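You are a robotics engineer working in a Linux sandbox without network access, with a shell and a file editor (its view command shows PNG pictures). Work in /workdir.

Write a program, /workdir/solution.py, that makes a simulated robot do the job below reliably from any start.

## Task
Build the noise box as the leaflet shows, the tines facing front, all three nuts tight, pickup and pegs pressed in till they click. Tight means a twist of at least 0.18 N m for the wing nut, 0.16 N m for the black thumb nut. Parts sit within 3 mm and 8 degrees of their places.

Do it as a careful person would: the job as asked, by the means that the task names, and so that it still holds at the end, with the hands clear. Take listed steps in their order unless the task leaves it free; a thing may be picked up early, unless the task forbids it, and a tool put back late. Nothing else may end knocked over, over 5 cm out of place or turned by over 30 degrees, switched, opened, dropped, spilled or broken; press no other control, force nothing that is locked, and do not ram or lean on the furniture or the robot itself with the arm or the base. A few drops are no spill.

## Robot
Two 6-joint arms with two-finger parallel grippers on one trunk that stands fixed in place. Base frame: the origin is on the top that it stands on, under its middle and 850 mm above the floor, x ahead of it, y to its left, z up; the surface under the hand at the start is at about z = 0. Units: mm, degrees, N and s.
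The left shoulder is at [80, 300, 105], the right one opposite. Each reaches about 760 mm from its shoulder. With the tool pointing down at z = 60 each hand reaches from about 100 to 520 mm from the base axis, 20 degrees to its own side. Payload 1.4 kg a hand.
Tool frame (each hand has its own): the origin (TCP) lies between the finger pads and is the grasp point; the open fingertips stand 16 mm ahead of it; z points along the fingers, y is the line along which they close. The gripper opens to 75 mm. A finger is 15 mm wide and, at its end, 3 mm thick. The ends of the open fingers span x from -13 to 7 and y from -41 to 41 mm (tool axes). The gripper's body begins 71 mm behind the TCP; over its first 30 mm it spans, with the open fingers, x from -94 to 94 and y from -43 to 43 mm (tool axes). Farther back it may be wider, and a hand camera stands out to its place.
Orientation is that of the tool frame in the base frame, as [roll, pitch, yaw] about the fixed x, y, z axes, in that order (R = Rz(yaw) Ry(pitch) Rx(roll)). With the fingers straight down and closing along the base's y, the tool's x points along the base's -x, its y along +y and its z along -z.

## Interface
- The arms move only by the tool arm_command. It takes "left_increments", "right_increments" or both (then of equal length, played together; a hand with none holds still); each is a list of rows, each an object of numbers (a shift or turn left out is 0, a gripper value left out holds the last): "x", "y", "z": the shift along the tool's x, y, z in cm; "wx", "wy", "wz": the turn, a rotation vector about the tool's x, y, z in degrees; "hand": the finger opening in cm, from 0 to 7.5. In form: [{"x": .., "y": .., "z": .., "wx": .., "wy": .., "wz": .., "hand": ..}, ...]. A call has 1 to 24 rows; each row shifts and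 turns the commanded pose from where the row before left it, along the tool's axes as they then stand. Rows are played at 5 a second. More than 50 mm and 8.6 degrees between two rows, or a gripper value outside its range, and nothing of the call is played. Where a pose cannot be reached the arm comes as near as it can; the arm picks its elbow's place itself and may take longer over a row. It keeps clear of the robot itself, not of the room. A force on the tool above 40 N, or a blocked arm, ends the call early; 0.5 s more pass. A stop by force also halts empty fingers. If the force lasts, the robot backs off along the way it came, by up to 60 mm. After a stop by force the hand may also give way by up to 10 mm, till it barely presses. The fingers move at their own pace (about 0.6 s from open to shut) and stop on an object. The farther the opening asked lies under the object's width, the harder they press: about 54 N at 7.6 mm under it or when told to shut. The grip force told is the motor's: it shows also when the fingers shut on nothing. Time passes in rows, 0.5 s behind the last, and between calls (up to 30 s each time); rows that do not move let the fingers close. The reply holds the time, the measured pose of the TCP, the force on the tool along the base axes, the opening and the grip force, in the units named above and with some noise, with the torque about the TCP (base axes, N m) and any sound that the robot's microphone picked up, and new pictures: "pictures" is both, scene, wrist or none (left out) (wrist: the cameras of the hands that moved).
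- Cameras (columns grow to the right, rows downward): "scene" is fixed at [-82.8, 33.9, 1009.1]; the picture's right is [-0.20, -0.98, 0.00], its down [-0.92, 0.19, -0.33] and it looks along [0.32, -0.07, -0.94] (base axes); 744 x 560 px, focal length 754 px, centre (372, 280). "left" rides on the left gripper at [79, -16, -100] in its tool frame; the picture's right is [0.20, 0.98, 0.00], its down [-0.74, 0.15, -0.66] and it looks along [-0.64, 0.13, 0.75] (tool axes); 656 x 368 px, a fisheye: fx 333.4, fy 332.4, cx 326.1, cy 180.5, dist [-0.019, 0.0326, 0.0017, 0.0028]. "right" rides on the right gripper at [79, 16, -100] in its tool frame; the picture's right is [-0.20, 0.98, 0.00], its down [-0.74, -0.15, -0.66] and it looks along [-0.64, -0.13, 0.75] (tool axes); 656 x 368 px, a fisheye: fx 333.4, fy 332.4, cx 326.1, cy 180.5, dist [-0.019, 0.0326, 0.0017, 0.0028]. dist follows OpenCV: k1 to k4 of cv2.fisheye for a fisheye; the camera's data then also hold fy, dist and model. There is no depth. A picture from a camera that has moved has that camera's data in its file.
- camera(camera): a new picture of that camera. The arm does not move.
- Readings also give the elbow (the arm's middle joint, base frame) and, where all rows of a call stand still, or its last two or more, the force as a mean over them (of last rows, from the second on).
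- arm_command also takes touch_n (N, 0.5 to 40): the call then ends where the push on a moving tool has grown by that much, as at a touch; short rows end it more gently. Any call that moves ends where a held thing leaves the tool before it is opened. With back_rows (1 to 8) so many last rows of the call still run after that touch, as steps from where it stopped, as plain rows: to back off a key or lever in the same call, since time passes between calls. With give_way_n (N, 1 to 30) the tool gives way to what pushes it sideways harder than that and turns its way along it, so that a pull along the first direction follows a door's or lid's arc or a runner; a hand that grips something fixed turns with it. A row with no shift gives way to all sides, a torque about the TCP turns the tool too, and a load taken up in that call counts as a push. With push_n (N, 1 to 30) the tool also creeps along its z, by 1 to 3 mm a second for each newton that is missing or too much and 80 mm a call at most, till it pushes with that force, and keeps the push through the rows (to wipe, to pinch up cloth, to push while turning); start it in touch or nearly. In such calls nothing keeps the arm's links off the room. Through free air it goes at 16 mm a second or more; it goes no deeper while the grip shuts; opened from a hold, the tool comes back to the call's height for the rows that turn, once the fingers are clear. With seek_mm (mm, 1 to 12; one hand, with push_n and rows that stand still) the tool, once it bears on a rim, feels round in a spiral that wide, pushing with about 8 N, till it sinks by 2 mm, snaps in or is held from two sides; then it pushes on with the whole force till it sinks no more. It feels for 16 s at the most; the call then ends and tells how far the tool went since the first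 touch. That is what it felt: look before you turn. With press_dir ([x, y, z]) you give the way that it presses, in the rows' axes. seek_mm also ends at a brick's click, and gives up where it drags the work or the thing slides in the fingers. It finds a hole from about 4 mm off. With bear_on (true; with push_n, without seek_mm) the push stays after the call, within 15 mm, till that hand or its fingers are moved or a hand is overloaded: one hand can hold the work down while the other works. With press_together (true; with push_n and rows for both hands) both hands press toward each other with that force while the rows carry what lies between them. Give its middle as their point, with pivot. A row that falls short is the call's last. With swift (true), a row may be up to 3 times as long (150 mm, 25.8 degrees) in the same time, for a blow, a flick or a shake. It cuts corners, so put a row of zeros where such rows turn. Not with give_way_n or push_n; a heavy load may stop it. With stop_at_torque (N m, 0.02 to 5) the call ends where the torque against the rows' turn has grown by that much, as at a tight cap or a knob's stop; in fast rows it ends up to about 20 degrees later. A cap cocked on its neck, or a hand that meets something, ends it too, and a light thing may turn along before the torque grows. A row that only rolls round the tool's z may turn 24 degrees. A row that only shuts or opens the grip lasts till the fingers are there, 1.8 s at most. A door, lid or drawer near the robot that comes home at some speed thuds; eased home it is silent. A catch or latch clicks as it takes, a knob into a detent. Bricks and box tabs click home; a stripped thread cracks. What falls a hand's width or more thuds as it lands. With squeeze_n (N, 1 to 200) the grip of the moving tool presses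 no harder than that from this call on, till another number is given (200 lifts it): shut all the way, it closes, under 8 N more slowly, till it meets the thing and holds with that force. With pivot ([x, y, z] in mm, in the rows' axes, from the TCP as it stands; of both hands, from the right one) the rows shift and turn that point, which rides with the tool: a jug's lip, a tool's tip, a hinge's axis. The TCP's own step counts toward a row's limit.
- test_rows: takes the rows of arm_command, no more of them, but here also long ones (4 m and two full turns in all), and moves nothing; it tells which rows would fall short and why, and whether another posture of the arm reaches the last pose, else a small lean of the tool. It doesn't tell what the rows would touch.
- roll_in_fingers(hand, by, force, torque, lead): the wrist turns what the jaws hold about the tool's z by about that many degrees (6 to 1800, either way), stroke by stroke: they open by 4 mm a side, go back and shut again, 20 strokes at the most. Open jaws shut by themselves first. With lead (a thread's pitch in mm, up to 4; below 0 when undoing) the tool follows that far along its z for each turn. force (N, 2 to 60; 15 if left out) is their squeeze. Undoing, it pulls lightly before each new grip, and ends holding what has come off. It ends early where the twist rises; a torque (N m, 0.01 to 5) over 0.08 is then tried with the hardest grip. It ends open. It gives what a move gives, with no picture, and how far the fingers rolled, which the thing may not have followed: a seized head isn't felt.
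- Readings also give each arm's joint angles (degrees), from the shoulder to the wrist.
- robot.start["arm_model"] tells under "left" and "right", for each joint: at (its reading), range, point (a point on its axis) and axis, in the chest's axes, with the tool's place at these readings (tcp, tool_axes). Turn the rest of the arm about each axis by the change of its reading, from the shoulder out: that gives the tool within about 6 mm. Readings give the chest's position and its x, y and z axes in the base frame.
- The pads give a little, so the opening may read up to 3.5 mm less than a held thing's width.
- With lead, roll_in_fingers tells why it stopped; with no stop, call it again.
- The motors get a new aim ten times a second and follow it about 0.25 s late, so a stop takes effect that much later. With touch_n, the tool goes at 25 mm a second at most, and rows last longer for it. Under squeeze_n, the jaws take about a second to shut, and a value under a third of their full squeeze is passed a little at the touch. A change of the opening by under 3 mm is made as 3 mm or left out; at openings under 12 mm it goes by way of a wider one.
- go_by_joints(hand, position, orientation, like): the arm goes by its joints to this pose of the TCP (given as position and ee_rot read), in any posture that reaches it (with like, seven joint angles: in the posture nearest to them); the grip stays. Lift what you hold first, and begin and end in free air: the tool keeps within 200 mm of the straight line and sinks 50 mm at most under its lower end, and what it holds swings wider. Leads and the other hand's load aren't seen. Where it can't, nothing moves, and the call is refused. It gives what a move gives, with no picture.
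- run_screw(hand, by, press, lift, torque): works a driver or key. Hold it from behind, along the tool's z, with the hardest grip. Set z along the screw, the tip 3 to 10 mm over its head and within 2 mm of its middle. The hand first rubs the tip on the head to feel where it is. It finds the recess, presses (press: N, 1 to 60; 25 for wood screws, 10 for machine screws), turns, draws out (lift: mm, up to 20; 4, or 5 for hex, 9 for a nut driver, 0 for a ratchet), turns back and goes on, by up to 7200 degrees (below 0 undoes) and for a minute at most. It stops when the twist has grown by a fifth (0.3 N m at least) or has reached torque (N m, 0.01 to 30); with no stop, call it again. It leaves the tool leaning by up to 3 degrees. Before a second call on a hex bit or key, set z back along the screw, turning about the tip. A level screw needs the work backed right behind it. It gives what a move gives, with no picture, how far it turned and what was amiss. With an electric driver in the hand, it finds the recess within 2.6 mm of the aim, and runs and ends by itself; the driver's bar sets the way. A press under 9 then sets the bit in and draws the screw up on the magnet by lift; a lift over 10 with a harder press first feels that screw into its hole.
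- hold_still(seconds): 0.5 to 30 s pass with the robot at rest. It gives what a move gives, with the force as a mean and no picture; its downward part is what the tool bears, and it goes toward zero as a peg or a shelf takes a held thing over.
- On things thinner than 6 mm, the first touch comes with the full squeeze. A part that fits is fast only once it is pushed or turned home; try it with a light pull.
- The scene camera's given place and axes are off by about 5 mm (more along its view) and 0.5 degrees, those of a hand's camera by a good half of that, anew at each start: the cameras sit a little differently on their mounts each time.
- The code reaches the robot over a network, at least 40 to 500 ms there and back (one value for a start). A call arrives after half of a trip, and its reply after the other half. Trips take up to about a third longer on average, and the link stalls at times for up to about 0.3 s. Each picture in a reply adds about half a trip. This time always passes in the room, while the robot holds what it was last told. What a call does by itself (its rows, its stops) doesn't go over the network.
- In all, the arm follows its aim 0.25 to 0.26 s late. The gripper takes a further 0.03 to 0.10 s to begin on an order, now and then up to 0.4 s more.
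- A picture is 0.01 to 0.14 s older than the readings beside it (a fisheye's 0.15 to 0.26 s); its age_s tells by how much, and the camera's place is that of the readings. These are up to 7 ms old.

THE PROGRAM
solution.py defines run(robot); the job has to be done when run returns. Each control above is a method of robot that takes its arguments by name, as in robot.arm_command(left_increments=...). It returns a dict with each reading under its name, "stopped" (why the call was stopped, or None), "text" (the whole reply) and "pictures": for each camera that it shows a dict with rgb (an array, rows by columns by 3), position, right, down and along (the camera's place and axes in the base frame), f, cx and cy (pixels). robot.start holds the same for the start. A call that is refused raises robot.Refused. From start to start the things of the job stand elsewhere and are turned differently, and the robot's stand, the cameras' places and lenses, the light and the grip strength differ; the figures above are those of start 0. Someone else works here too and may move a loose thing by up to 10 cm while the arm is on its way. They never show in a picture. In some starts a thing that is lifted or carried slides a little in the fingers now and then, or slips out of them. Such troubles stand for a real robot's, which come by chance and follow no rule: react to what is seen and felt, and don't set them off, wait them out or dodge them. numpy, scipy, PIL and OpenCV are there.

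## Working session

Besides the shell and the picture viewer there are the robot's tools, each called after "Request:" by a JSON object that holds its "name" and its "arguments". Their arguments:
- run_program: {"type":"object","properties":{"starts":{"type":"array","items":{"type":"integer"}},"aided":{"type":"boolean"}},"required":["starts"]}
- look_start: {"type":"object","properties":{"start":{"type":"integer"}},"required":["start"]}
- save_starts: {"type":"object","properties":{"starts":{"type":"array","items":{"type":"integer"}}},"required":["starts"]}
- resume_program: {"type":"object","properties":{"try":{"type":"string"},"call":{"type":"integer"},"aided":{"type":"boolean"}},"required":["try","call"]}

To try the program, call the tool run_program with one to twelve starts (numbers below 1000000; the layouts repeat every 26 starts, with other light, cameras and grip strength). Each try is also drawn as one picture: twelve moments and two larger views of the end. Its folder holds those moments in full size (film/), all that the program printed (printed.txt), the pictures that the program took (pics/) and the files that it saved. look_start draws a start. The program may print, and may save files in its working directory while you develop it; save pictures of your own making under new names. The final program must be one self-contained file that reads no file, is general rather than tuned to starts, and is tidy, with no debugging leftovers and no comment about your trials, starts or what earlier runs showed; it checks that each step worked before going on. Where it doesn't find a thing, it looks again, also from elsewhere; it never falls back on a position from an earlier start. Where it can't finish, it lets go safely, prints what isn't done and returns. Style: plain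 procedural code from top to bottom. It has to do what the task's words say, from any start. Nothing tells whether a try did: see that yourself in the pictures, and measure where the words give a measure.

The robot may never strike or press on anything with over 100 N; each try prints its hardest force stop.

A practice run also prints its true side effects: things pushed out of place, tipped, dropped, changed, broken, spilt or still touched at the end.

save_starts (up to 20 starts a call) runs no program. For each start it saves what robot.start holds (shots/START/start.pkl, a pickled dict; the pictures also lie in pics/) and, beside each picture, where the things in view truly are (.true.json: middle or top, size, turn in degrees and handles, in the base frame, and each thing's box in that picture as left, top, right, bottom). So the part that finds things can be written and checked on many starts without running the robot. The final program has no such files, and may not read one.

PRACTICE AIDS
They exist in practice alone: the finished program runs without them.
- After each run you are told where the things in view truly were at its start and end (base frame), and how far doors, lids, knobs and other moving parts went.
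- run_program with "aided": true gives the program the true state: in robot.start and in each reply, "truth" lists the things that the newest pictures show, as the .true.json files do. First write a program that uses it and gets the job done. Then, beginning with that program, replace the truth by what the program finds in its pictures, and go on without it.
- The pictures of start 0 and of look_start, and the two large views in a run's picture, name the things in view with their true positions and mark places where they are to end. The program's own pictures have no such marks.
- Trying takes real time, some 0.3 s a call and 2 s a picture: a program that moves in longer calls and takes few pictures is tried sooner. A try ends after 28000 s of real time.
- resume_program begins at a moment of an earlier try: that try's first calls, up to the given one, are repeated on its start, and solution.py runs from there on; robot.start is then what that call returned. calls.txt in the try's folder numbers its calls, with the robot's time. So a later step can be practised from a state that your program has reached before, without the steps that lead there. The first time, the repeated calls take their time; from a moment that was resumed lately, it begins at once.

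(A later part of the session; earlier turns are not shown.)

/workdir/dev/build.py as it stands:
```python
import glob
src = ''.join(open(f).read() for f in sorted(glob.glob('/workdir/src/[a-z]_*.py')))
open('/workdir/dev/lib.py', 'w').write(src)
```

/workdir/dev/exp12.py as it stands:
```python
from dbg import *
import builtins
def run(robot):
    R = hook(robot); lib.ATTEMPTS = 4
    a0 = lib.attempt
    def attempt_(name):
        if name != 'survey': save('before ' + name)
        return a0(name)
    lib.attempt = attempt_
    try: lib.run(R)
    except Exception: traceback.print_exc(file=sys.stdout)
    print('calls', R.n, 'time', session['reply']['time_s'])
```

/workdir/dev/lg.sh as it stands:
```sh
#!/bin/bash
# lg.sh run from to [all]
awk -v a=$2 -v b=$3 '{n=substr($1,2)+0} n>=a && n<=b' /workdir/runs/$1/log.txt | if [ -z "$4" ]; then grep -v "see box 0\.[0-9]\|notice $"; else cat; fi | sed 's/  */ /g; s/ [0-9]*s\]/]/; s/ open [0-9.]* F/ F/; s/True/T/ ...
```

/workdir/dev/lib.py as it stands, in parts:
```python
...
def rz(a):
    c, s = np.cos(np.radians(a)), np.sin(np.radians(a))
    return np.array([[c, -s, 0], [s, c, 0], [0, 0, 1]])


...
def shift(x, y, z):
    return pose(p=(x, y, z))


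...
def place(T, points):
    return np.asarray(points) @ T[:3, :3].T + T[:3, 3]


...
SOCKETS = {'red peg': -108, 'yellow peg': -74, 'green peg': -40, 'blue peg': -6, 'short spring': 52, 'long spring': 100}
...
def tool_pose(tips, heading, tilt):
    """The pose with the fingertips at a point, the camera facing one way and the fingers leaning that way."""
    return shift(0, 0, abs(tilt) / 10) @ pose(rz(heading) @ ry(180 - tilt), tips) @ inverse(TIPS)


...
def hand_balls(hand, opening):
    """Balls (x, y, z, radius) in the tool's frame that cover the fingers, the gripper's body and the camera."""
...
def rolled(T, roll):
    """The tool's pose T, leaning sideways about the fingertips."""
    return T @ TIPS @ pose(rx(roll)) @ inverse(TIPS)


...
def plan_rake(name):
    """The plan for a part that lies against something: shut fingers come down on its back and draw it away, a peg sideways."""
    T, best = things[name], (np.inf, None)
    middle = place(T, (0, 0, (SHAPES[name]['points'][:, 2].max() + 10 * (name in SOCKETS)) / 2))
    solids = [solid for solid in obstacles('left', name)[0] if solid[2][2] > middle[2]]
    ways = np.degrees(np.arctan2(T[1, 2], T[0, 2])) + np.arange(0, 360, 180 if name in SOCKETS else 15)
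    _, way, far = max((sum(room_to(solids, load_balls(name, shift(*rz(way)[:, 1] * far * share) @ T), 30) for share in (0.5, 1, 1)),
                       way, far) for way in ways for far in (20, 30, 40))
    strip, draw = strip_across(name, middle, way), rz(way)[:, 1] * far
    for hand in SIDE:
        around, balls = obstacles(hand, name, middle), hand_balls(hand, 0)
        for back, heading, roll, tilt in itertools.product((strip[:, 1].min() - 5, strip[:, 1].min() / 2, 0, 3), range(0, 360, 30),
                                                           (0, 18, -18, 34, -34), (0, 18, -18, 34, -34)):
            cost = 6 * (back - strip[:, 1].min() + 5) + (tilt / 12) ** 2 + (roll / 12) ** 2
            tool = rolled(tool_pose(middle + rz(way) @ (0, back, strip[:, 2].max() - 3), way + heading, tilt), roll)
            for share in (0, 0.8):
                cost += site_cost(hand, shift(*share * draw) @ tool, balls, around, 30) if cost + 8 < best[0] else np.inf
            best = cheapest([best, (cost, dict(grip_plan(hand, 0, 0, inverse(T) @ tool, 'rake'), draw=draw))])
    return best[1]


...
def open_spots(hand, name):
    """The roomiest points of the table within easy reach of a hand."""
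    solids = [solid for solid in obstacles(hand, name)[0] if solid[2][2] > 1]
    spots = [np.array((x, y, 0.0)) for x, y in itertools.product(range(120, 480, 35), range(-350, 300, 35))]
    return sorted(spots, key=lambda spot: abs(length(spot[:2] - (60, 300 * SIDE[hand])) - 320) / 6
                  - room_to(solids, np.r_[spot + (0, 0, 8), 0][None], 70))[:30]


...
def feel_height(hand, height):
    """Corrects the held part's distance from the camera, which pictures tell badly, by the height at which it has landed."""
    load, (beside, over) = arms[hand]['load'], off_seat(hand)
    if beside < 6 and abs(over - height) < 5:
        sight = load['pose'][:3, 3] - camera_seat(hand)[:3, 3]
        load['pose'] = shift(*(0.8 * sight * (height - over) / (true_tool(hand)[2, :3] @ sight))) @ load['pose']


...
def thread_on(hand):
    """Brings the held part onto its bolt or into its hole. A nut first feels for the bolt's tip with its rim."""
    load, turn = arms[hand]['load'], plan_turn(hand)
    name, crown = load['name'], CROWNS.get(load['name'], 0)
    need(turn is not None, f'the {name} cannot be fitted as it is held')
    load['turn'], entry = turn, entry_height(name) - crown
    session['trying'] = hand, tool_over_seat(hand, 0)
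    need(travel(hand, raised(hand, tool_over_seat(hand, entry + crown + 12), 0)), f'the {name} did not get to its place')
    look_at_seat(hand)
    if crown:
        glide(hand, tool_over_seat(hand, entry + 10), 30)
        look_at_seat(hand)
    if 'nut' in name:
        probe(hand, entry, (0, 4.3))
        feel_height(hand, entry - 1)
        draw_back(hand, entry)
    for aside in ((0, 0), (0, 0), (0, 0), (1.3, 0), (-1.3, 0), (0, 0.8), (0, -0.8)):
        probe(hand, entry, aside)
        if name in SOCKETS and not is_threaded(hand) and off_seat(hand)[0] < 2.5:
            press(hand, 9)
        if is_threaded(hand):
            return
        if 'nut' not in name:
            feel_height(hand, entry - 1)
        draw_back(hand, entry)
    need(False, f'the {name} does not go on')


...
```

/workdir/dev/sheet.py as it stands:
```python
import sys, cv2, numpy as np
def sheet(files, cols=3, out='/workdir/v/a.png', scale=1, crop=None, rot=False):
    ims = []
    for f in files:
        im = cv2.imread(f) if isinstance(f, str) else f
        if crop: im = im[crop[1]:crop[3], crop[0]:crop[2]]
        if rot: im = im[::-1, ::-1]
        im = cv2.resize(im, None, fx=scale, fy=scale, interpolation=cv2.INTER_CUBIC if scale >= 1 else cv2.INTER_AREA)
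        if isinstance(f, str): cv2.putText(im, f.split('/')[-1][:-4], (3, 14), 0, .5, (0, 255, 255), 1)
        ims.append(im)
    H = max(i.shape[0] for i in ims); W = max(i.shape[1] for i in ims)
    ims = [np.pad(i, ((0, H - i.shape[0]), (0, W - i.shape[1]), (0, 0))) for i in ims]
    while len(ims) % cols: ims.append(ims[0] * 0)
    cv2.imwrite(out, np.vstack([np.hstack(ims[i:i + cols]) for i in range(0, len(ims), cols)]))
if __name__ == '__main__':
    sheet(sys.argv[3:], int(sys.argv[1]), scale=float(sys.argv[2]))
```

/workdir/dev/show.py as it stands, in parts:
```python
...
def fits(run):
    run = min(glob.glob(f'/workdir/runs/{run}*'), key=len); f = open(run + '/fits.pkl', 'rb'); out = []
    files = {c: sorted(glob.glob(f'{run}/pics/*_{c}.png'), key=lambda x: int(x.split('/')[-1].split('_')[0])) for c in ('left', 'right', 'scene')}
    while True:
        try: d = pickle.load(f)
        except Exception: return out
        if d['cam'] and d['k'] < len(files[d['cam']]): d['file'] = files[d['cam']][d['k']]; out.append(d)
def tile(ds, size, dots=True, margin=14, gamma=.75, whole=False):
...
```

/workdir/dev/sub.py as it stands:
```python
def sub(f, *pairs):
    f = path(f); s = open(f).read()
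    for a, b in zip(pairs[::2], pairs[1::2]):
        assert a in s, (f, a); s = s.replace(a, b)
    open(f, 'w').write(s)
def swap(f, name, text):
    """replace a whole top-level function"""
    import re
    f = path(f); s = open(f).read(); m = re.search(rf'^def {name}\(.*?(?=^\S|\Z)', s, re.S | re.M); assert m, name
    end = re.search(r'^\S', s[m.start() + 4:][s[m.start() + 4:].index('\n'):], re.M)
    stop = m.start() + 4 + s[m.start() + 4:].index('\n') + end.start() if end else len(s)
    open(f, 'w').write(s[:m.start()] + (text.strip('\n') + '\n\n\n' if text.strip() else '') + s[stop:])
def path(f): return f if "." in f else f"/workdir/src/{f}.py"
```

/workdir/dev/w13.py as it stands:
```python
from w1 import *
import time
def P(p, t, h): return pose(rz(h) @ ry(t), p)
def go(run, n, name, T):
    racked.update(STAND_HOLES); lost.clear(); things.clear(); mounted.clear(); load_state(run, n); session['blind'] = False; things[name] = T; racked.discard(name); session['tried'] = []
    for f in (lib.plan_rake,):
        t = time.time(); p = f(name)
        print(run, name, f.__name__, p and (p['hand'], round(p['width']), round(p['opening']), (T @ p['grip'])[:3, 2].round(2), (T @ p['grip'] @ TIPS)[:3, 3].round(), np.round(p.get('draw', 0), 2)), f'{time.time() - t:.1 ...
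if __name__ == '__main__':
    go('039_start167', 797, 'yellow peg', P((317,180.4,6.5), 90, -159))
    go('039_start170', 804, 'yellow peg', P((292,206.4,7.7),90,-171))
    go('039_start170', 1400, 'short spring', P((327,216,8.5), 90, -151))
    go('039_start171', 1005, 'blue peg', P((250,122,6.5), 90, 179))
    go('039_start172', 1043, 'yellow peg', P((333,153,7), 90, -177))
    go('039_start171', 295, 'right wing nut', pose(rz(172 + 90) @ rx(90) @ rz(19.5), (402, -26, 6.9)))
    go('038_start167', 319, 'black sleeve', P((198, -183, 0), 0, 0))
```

```bash
cd /workdir; dev/lg.sh 040_start174 451 472 all | cut -c1-120; cd dev; export OMP_NUM_THREADS=1; python3 show.py 040_start174 2 600 455wr 457wr 463wr 464wr 465wr 466wr 456wr 458wr
```

```text
[451] see box 0.9 0.92/1.50 373 [-0.1 0.3 0.2 -0.1 -0.1 -0.2]
[451] notice 
[451] agreed [266.3 111.0 7.4] t90 h-179 1.56 1.47
[451] FOUND blue peg [266.3 111.0 7.4] t90 h-179 37 
[451] SEIZE blue peg None
[451] RAKE blue peg ('left', '[-0.3 20.0 0]', '[-0.3 -0.5 -0.8]', '[208.2 113.2 5.9]')
[451] PLAN blue peg ('left', 'tilt -60') fallen [266.3 111.0 7.4] t90 h-179 fits rake world 0 0
[455] travel left T [212.3 122.2 71.2]
[456] see box 0.9 0.93/1.38 417 [1.0 -0.9 -0.3 -0.1 0.1 -0.1]
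[456] notice 
[458] see box 0.9 0.87/1.25 423 [0.7 0.5 -0.4 0.2 0.1 0]
[459] glide T [1.0 0.3 0.9 -0.1 -0.3 -0.1]
[462] settle T 3 [-0.1 0.4 -0.1 -0.3 0.4 0.7]
[463] dip 11.3 T
[464] glide T [0.6 1.2 -0.3 0.2 -0.4 0.1]
[465] glide T [-2.2 1.4 -0.6 0.4 0.1 -0.4]
[466] see box 0.9 0.88/1.26 422 [-0.2 1.6 -0.6 0.1 0.1 0.2]
[467] glide T [1.2 0.5 0.1 0.2 -0.4 0]
[468] settle T 1 [0.7 -0.4 1.2 -0.2 -0.6 0.4]
[469] dip 11.3 T
[470] glide T [0.5 -0.1 -0.4 0.1 -0.3 0.1]
[471] glide T [-2.6 -0.9 0.1 0.3 0.2 -0.3]
no fit at 455
no fit at 457
no fit at 463
no fit at 464
no fit at 465
```

View /workdir/v/a.png

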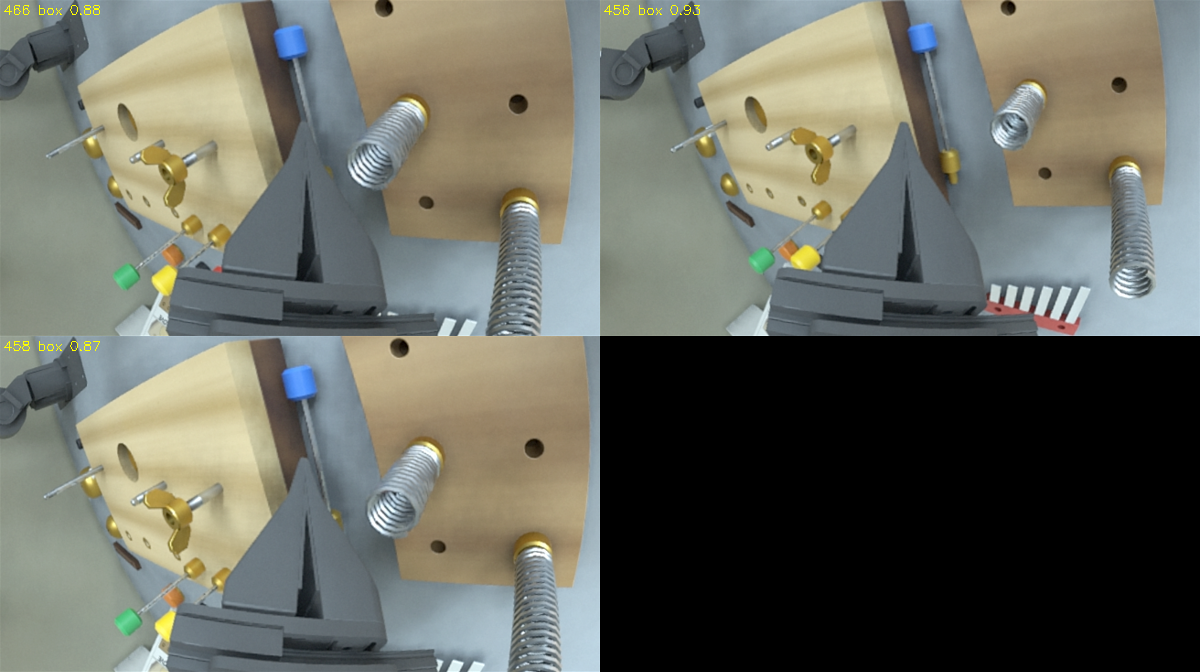

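```bash
cd /workdir; dev/lg.sh 040_start173 645 700 | grep -v "settle\|glide" | cut -c1-175 | sed 's/ open.*//'; dev/lg.sh 040_start175 334 352 | grep -v "settle" | cut -c1-150;  dev/lg.sh 040_start175 786 808 | grep -v "settle" | cut -c1-150
```

```text
[645] notice leaflet [475.3 -33.0 0] t0 h-27 moved 13
[645] agreed [268.5 160.2 3.8] t78 h33 1.42 1.34
[645] FOUND short spring [268.5 160.2 3.8] t78 h33 7 
[645] PLAN short spring ('left', 'tilt 51') fallen [268.5 160.2 3.8] t78 h33 fits fit world -27 16
[649] travel left T [318.5 190.7 79.4]
[650] see box 1.0 0.98/1.68 57 [0.9 -0.6 0.8 -0.1 -0.2 -0.1]
[650] see short spring 0.6 0.62/1.37 68 [4.4 -0.3 -1.2 -3.2 2.1 -0.5]
[652] see box 1.0 0.99/1.71 70 [-0.2 0.5 -0.1 0 -0.2 0]
[652] see short spring 0.6 0.59/1.27 69 [1.2 0.2 -0.7 0.8 4.1 -1.6]
[654] see box 1.0 0.99/1.72 68 [0.1 0.1 0.1 -0.1 -0.2 0]
[654] see short spring 0.5 0.53/1.08 70 [0.6 -0.2 -0.6 -0.4 2.9 -0.9]
[657] see short spring 0.5 0.54/1.12 70 [2.0 0 -0.2 0.7 1.9 -0.3]
[659] see short spring 0.6 0.58/1.15 79 [0.9 0 -0.2 0.1 2.1 -0.5]
[661] load T 0.61/1.19 65 [-0.4 0.4 -0.2 0.1 0.3 0] rel [-243.8 -58.8 -30.2 -94.3 39.3 106.7] like 0.00 0.00 F [0.8 -0.3 -0.7]
[663] see box 1.0 0.99/1.71 69 [0.6 0.2 0.5 0 -0.2 -0.1]
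[663] load T 0.63/1.20 67 [0 0.1 -0.1 0 0 0] rel [-243.9 -58.8 -9.7 -94.3 39.3 106.8] like 0.00 0.00 F [-0.1 0.3 -0.2]
[663] turn 75
[665] travel left T [249.6 -83.8 102.5]
[666] load T 0.73/1.10 78 [0.2 0 0.1 0 -0.2 0] rel [-4.2 -3.0 12.6 -0.1 1.5 -0.6] like 0.00 0.00 F [0.5 -1.5 -1.3]
[669] load T 0.64/1.07 72 [0.1 0 -0.1 0 -0.1 0] rel [1.1 -1.4 19.0 0.1 -0.3 0.7] like 0.00 0.00 F [0.6 0.8 -0.6]
[673] load T 0.64/1.07 72 [0.1 0 0 0 -0.1 0] rel [1.1 0 16.5 -0.1 -0.4 2.2] like 0.00 0.00 F [-0.7 -0.2 0.4]
[675] load T 0.65/1.05 73 [0.1 0 0 0 -0.1 0] rel [0.6 -0.9 16.2 -0.1 -0.2 1.8] like 0.00 0.00 F [0.1 0.8 -1.3]
[676] dip 14.2 T
[677] load T 0.66/1.00 69 [0.1 0 0 0 -0.1 0] rel [0.5 -0.4 10.2 0.5 0.3 1.9] like 0.00 0.00 F [-1.1 4.6 4.3]
[678] bear 9 T [-2.6 5.8 -10.5 1.1 1.1 -0.8] F [-1.0 -1.3 2.8]
[679] load T 0.61/0.97 64 [0.1 0 0 0 -0.1 0] rel [5.7 -3.0 10.4 -0.3 -1.7 1.2] like 0.00 0.00 F [-1.0 -1.3 2.8]
[679] felt [6.4 10.4]
[680] dip -8.6 T
[681] load T 0.62/1.03 69 [0.1 0 0 0 -0.1 0] rel [6.7 -3.4 16.2 -0.7 -2.3 1.4] like 0.00 0.00 F [-0.4 -1.4 -0.9]
[683] load T 0.59/1.00 66 [0 0 0 0 0 0] rel [0.2 -1.5 19.3 -0.6 -1.4 0.8] like 0.00 0.00 F [0.1 1.1 -0.7]
[688] load T 0.64/1.04 72 [0 0 0 0 0 0] rel [0.3 -0.6 15.3 -0.3 -1.1 1.4] like 0.00 0.00 F [-0.3 -1.4 0.7]
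[689] dip 13.3 T
[690] load T 0.69/1.03 72 [0 0 0 0 0 0] rel [0 -0.2 10.2 0.1 -0.6 1.4] like 0.00 0.00 F [-1.7 4.0 5.0]
[691] bear 9 T [-0.2 0.7 -10.7 0.1 0.9 -0.4] F [-1.2 -0.3 2.9]
[692] load T 0.66/0.97 70 [0.1 0 0 0 -0.1 0] rel [0.6 -0.5 10.8 0.4 -1.0 0.5] like 0.00 0.00 F [-1.2 -0.3 2.9]
[692] felt [0.5 11.0]
[693] dip -8.0 T
[694] load T 0.62/1.01 70 [0 0.1 0 0.1 0 0] rel [1.1 -1.0 18.1 -0.2 -1.8 0.5] like 0.00 0.00 F [0.1 -1.2 -0.9]
[697] load T 0.66/1.02 74 [0 0 -0.1 0 -0.1 0] rel [0.3 -0.6 16.7 -0.8 -1.6 1.8] like 0.00 0.00 F [0.7 0.2 -0.1]
[698] dip 14.7 T
[699] load T 0.66/1.01 69 [0 0 -0.1 0 -0.1 0] rel [0 -0.1 10.2 -0.3 -1.0 1.8] like 0.00 0.00 F [-1.2 3.7 5.6]
[700] bear 9 T [-0.1 0.9 -10.7 0.3 0.9 -0.4] F [-1.6 1.2 3.0]
[334] agreed [282.9 195.9 24.7] t90 h124 1.58 1.63
[334] FOUND green peg [282.9 195.9 24.7] t90 h124 10 
[334] PLAN green peg ('left', 'tilt -81') fallen [282.9 195.9 24.7] t90 h124 fits move world -9 13
[337] travel left T [273.3 207.1 92.2]
[338] see green peg 0.7 0.73/1.40 88 [0.5 -0.5 -1.4 -0.1 4.7 1.0]
[340] see green peg 0.8 0.79/1.48 116 [-4.0 0.4 1.2 0.1 0.3 1.2]
[341] glide T [0.8 -0.3 0.4 0 0.1 -0.1]
[342] see green peg 0.8 0.77/1.39 131 [0 -0.2 -0.5 -0.1 0.6 0.8]
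[345] see green peg 0.7 0.71/1.28 121 [0.6 0 -0.1 0 0.2 1.1]
[347] load T 0.71/1.31 101 [0.2 0.3 0.1 0.4 0 0] rel [-160.5 -69.9 -2.7 100.1 39.2 -103.7] like 0.00 0.00 F [-0.1 1.2 0.5]
[348] glide T [0.3 0 1.5 -0.2 -0.4 0]
[349] load T 0.78/1.44 112 [0.2 0.1 0 0 0 0] rel [-160.5 -70.4 19.7 99.7 38.8 -103.9] like 0.00 0.00 F [-0.4 0.4 0]
[349] RELEASE ('[423.8 203.0 9.5] t91 h120', 'world -8', 'low 0')
[349] travel left False [273.3 209.2 64.5]
[350] travel left T [273.3 209.6 75.5]
[352] glide T [-1.5 0.2 -0.1 0.1 0.2 -0.4]
[786] see box 1.0 0.96/1.65 159 [0 2.0 1.0 0.1 -0.2 0.4]
[786] agreed [113.6 45.6 7.8] t89 h-89 1.19 1.35
[786] FOUND long spring [113.6 45.6 7.8] t89 h-89 8 
[786] PLAN long spring ('right', 'tilt -62') fallen [113.6 45.6 7.8] t89 h-89 fits fit world 27 16
[788] travel left T [281.5 301.1 345.4]
[791] travel right T [117.1 10.6 76.4]
[792] see long spring 0.5 0.54/1.03 47 [4.0 1.8 -7.8 -0.1 1.8 -0.8]
[794] see long spring 0.5 0.46/1.09 63 [1.0 0.7 -2.7 0.7 1.8 1.4]
[795] glide T [-1.4 -0.2 0.1 0 0.1 0.2]
[796] see long spring 0.5 0.51/1.07 91 [0.3 0.4 -0.8 0.4 0.6 0.7]
[798] see long spring 0.6 0.59/1.13 105 [0.1 0.5 -1.7 0.3 1.3 0.6]
[801] see long spring 0.6 0.56/1.15 100 [-0.1 0.1 -0.6 0.2 0.8 0]
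[805] load T 0.40/1.19 58 [-0.6 0.3 -0.4 0.3 0.7 0] rel [-125.6 -211.2 -24.1 -10.6 88.2 5.0] like 0.00 0.00 F [0.6 -0.3 -0.4]
[806] glide T [0.6 2.4 2.2 0.3 0 0]
[807] load T 0.41/1.22 60 [-0.1 0 -0.1 -0.1 0 0] rel [-123.0 -211.1 -3.0 -10.7 87.9 5.1] like 0.00 0.00 F [0 -0.1 -0.9]
[807] turn None
[807] TROUBLE the long spring cannot be fitted as it is held
```

```bash
cd /workdir/dev; export OMP_NUM_THREADS=1; python3 - <<'E'
from show import *
F = fits('040_start173'); ims = []
for n in (661, 688, 690):
    ds = [d for d in F if d['n'] == n and not d['quiet'] and 'spring' in d['name']]
    ims += [tile(ds[:1], 400, True, 30)]
for n in (661, 688, 690):
    ds = [d for d in F if d['n'] == n and not d['quiet'] and 'spring' in d['name']]
    ims += [tile(ds[:1], 400, False, 30)]
sheet(ims, 3)
E
```

```text
(no output)
```

View /workdir/v/a.png

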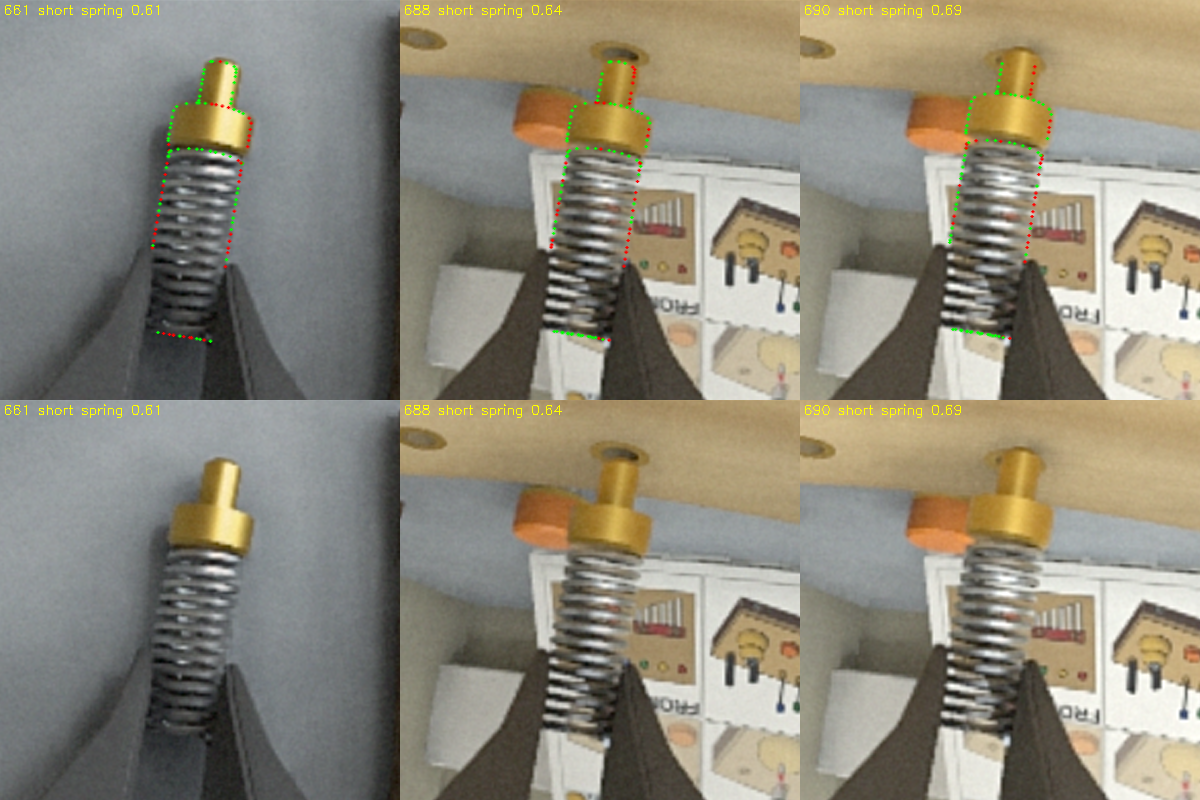

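```bash
cd /workdir/dev; export OMP_NUM_THREADS=1; cat > /tmp/e.py <<'E'
from sub import *
sub('j_steps', """        if 'nut' not in name:
            feel_height(hand, entry - 1)
""", """        if 'nut' not in name:
            feel_height(hand, entry - (0.3 if name in SOCKETS else 1))
""")
sub('g_planning', "range(120, 480, 35), range(-350, 300, 35))]", "range(160, 480, 35), range(-350, 300, 35))]",
"""(strip[:, 1].min() - 5, strip[:, 1].min() / 2, 0, 3), range(0, 360, 30),
                                                           (0, 18, -18, 34, -34), (0, 18, -18, 34, -34)):
            cost = 6 * (back - strip[:, 1].min() + 5) + (tilt / 12) ** 2 + (roll / 12) ** 2
            tool = rolled(tool_pose(middle + rz(way) @ (0, back, strip[:, 2].max() - 3), way + heading, tilt), roll)
            for share in (0, 0.8):
""", """(strip[:, 1].min() - 4, strip[:, 1].min(), strip[:, 1].min() / 3),
                                                           range(0, 360, 30), *[(0, 18, -18, 28, -28, 38, -38)] * 2):
            cost = 6 * (back - strip[:, 1].min() + 4) + (tilt / 12) ** 2 + (roll / 12) ** 2
            tool = rolled(tool_pose((0, 0, 0), way + heading, tilt), roll)
            corners = place(tool, balls[:12, :3])
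            lowest = corners[corners[:, 2] < corners[:, 2].min() + 1].mean(0)
            tool = shift(*(middle + rz(way) @ (0, back, strip[:, 2].max() - 2 - lowest[2]) - lowest * (1, 1, 0))) @ tool
            for share in (0, 0.6):
""")
sub('g_planning', "rz(way) @ (0, back, strip[:, 2].max() - 2 - lowest[2]) - lowest * (1, 1, 0))) @ tool", "rz(way) @ (0, back, strip[:, 2].max() - 2) - lowest)) @ tool")
sub('/workdir/dev/w13.py', "    go('039_start167'", "    go('040_start174', 408, 'blue peg', P((265.5,110,7), 90, 180))\n    go('039_start167'")
E
PYTHONPATH=.:$PYTHONPATH python3 /tmp/e.py && python3 build.py; python3 w13.py; python3 -c "
import lib; print(lib.hand_balls('left',0)[:14])" | head -15
```

```text
040_start174 blue peg plan_rake ('left', 0, 0, array([ 0.59, -0.31, -0.75]), array([212., 108.,  11.]), array([ 0., 20.,  0.])) 16.4s
039_start167 yellow peg plan_rake ('left', 0, 0, array([-0.11,  0.29, -0.95]), array([277., 168.,   6.]), array([ 14.33, -37.34,   0.  ])) 14.5s
039_start170 yellow peg plan_rake ('left', 0, 0, array([-0.05,  0.31, -0.95]), array([250., 201.,   8.]), array([  3.13, -19.75,   0.  ])) 13.3s
039_start170 short spring plan_rake ('left', 0, 0, array([-0.01, -0.31, -0.95]), array([302., 188.,  15.]), array([-9.7 , 17.49,  0.  ])) 4.5s
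039_start171 blue peg plan_rake None 14.8s
039_start172 yellow peg plan_rake ('left', 0, 0, array([ 0.02, -0.31, -0.95]), array([291., 148.,   7.]), array([-1.05, 19.97,  0.  ])) 15.1s
039_start171 right wing nut plan_rake ('right', 0, 0, array([-0.24,  0.49, -0.84]), array([389., -19.,  15.]), array([39.61, -5.57,  0.  ])) 12.6s
038_start167 black sleeve plan_rake ('right', 0, 0, array([-0.2 ,  0.37, -0.9 ]), array([ 193., -178.,   30.]), array([-10.35, -38.64,   0.  ])) 14.6s
[[ -5.           0.          16.           0.        ]
 [ -5.          -0.          16.           0.        ]
 [ -5.           3.          16.           0.        ]
 [ -5.          -3.          16.           0.        ]
 [  1.2          0.          16.           0.        ]
 [  1.2         -0.          16.           0.        ]
 [  1.2          3.          16.           0.        ]
 [  1.2         -3.          16.           0.        ]
 [  7.4          0.          16.           0.        ]
 [  7.4         -0.          16.           0.        ]
 [  7.4          3.          16.           0.        ]
 [  7.4         -3.          16.           0.        ]
 [-10.18181818   0.          10.           0.        ]
 [-10.18181818  -0.          10.           0.        ]]
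```

```bash
cd /workdir; sed -i 's/; lib.ATTEMPTS = 4//' dev/exp12.py; cat > solution.py <<'E'
import sys; sys.path.insert(0, '/workdir/dev')
from exp12 import run
E
python3 -c "print([s % 26 for s in range(177, 189)])"
```

```text
[21, 22, 23, 24, 25, 0, 1, 2, 3, 4, 5, 6]
```

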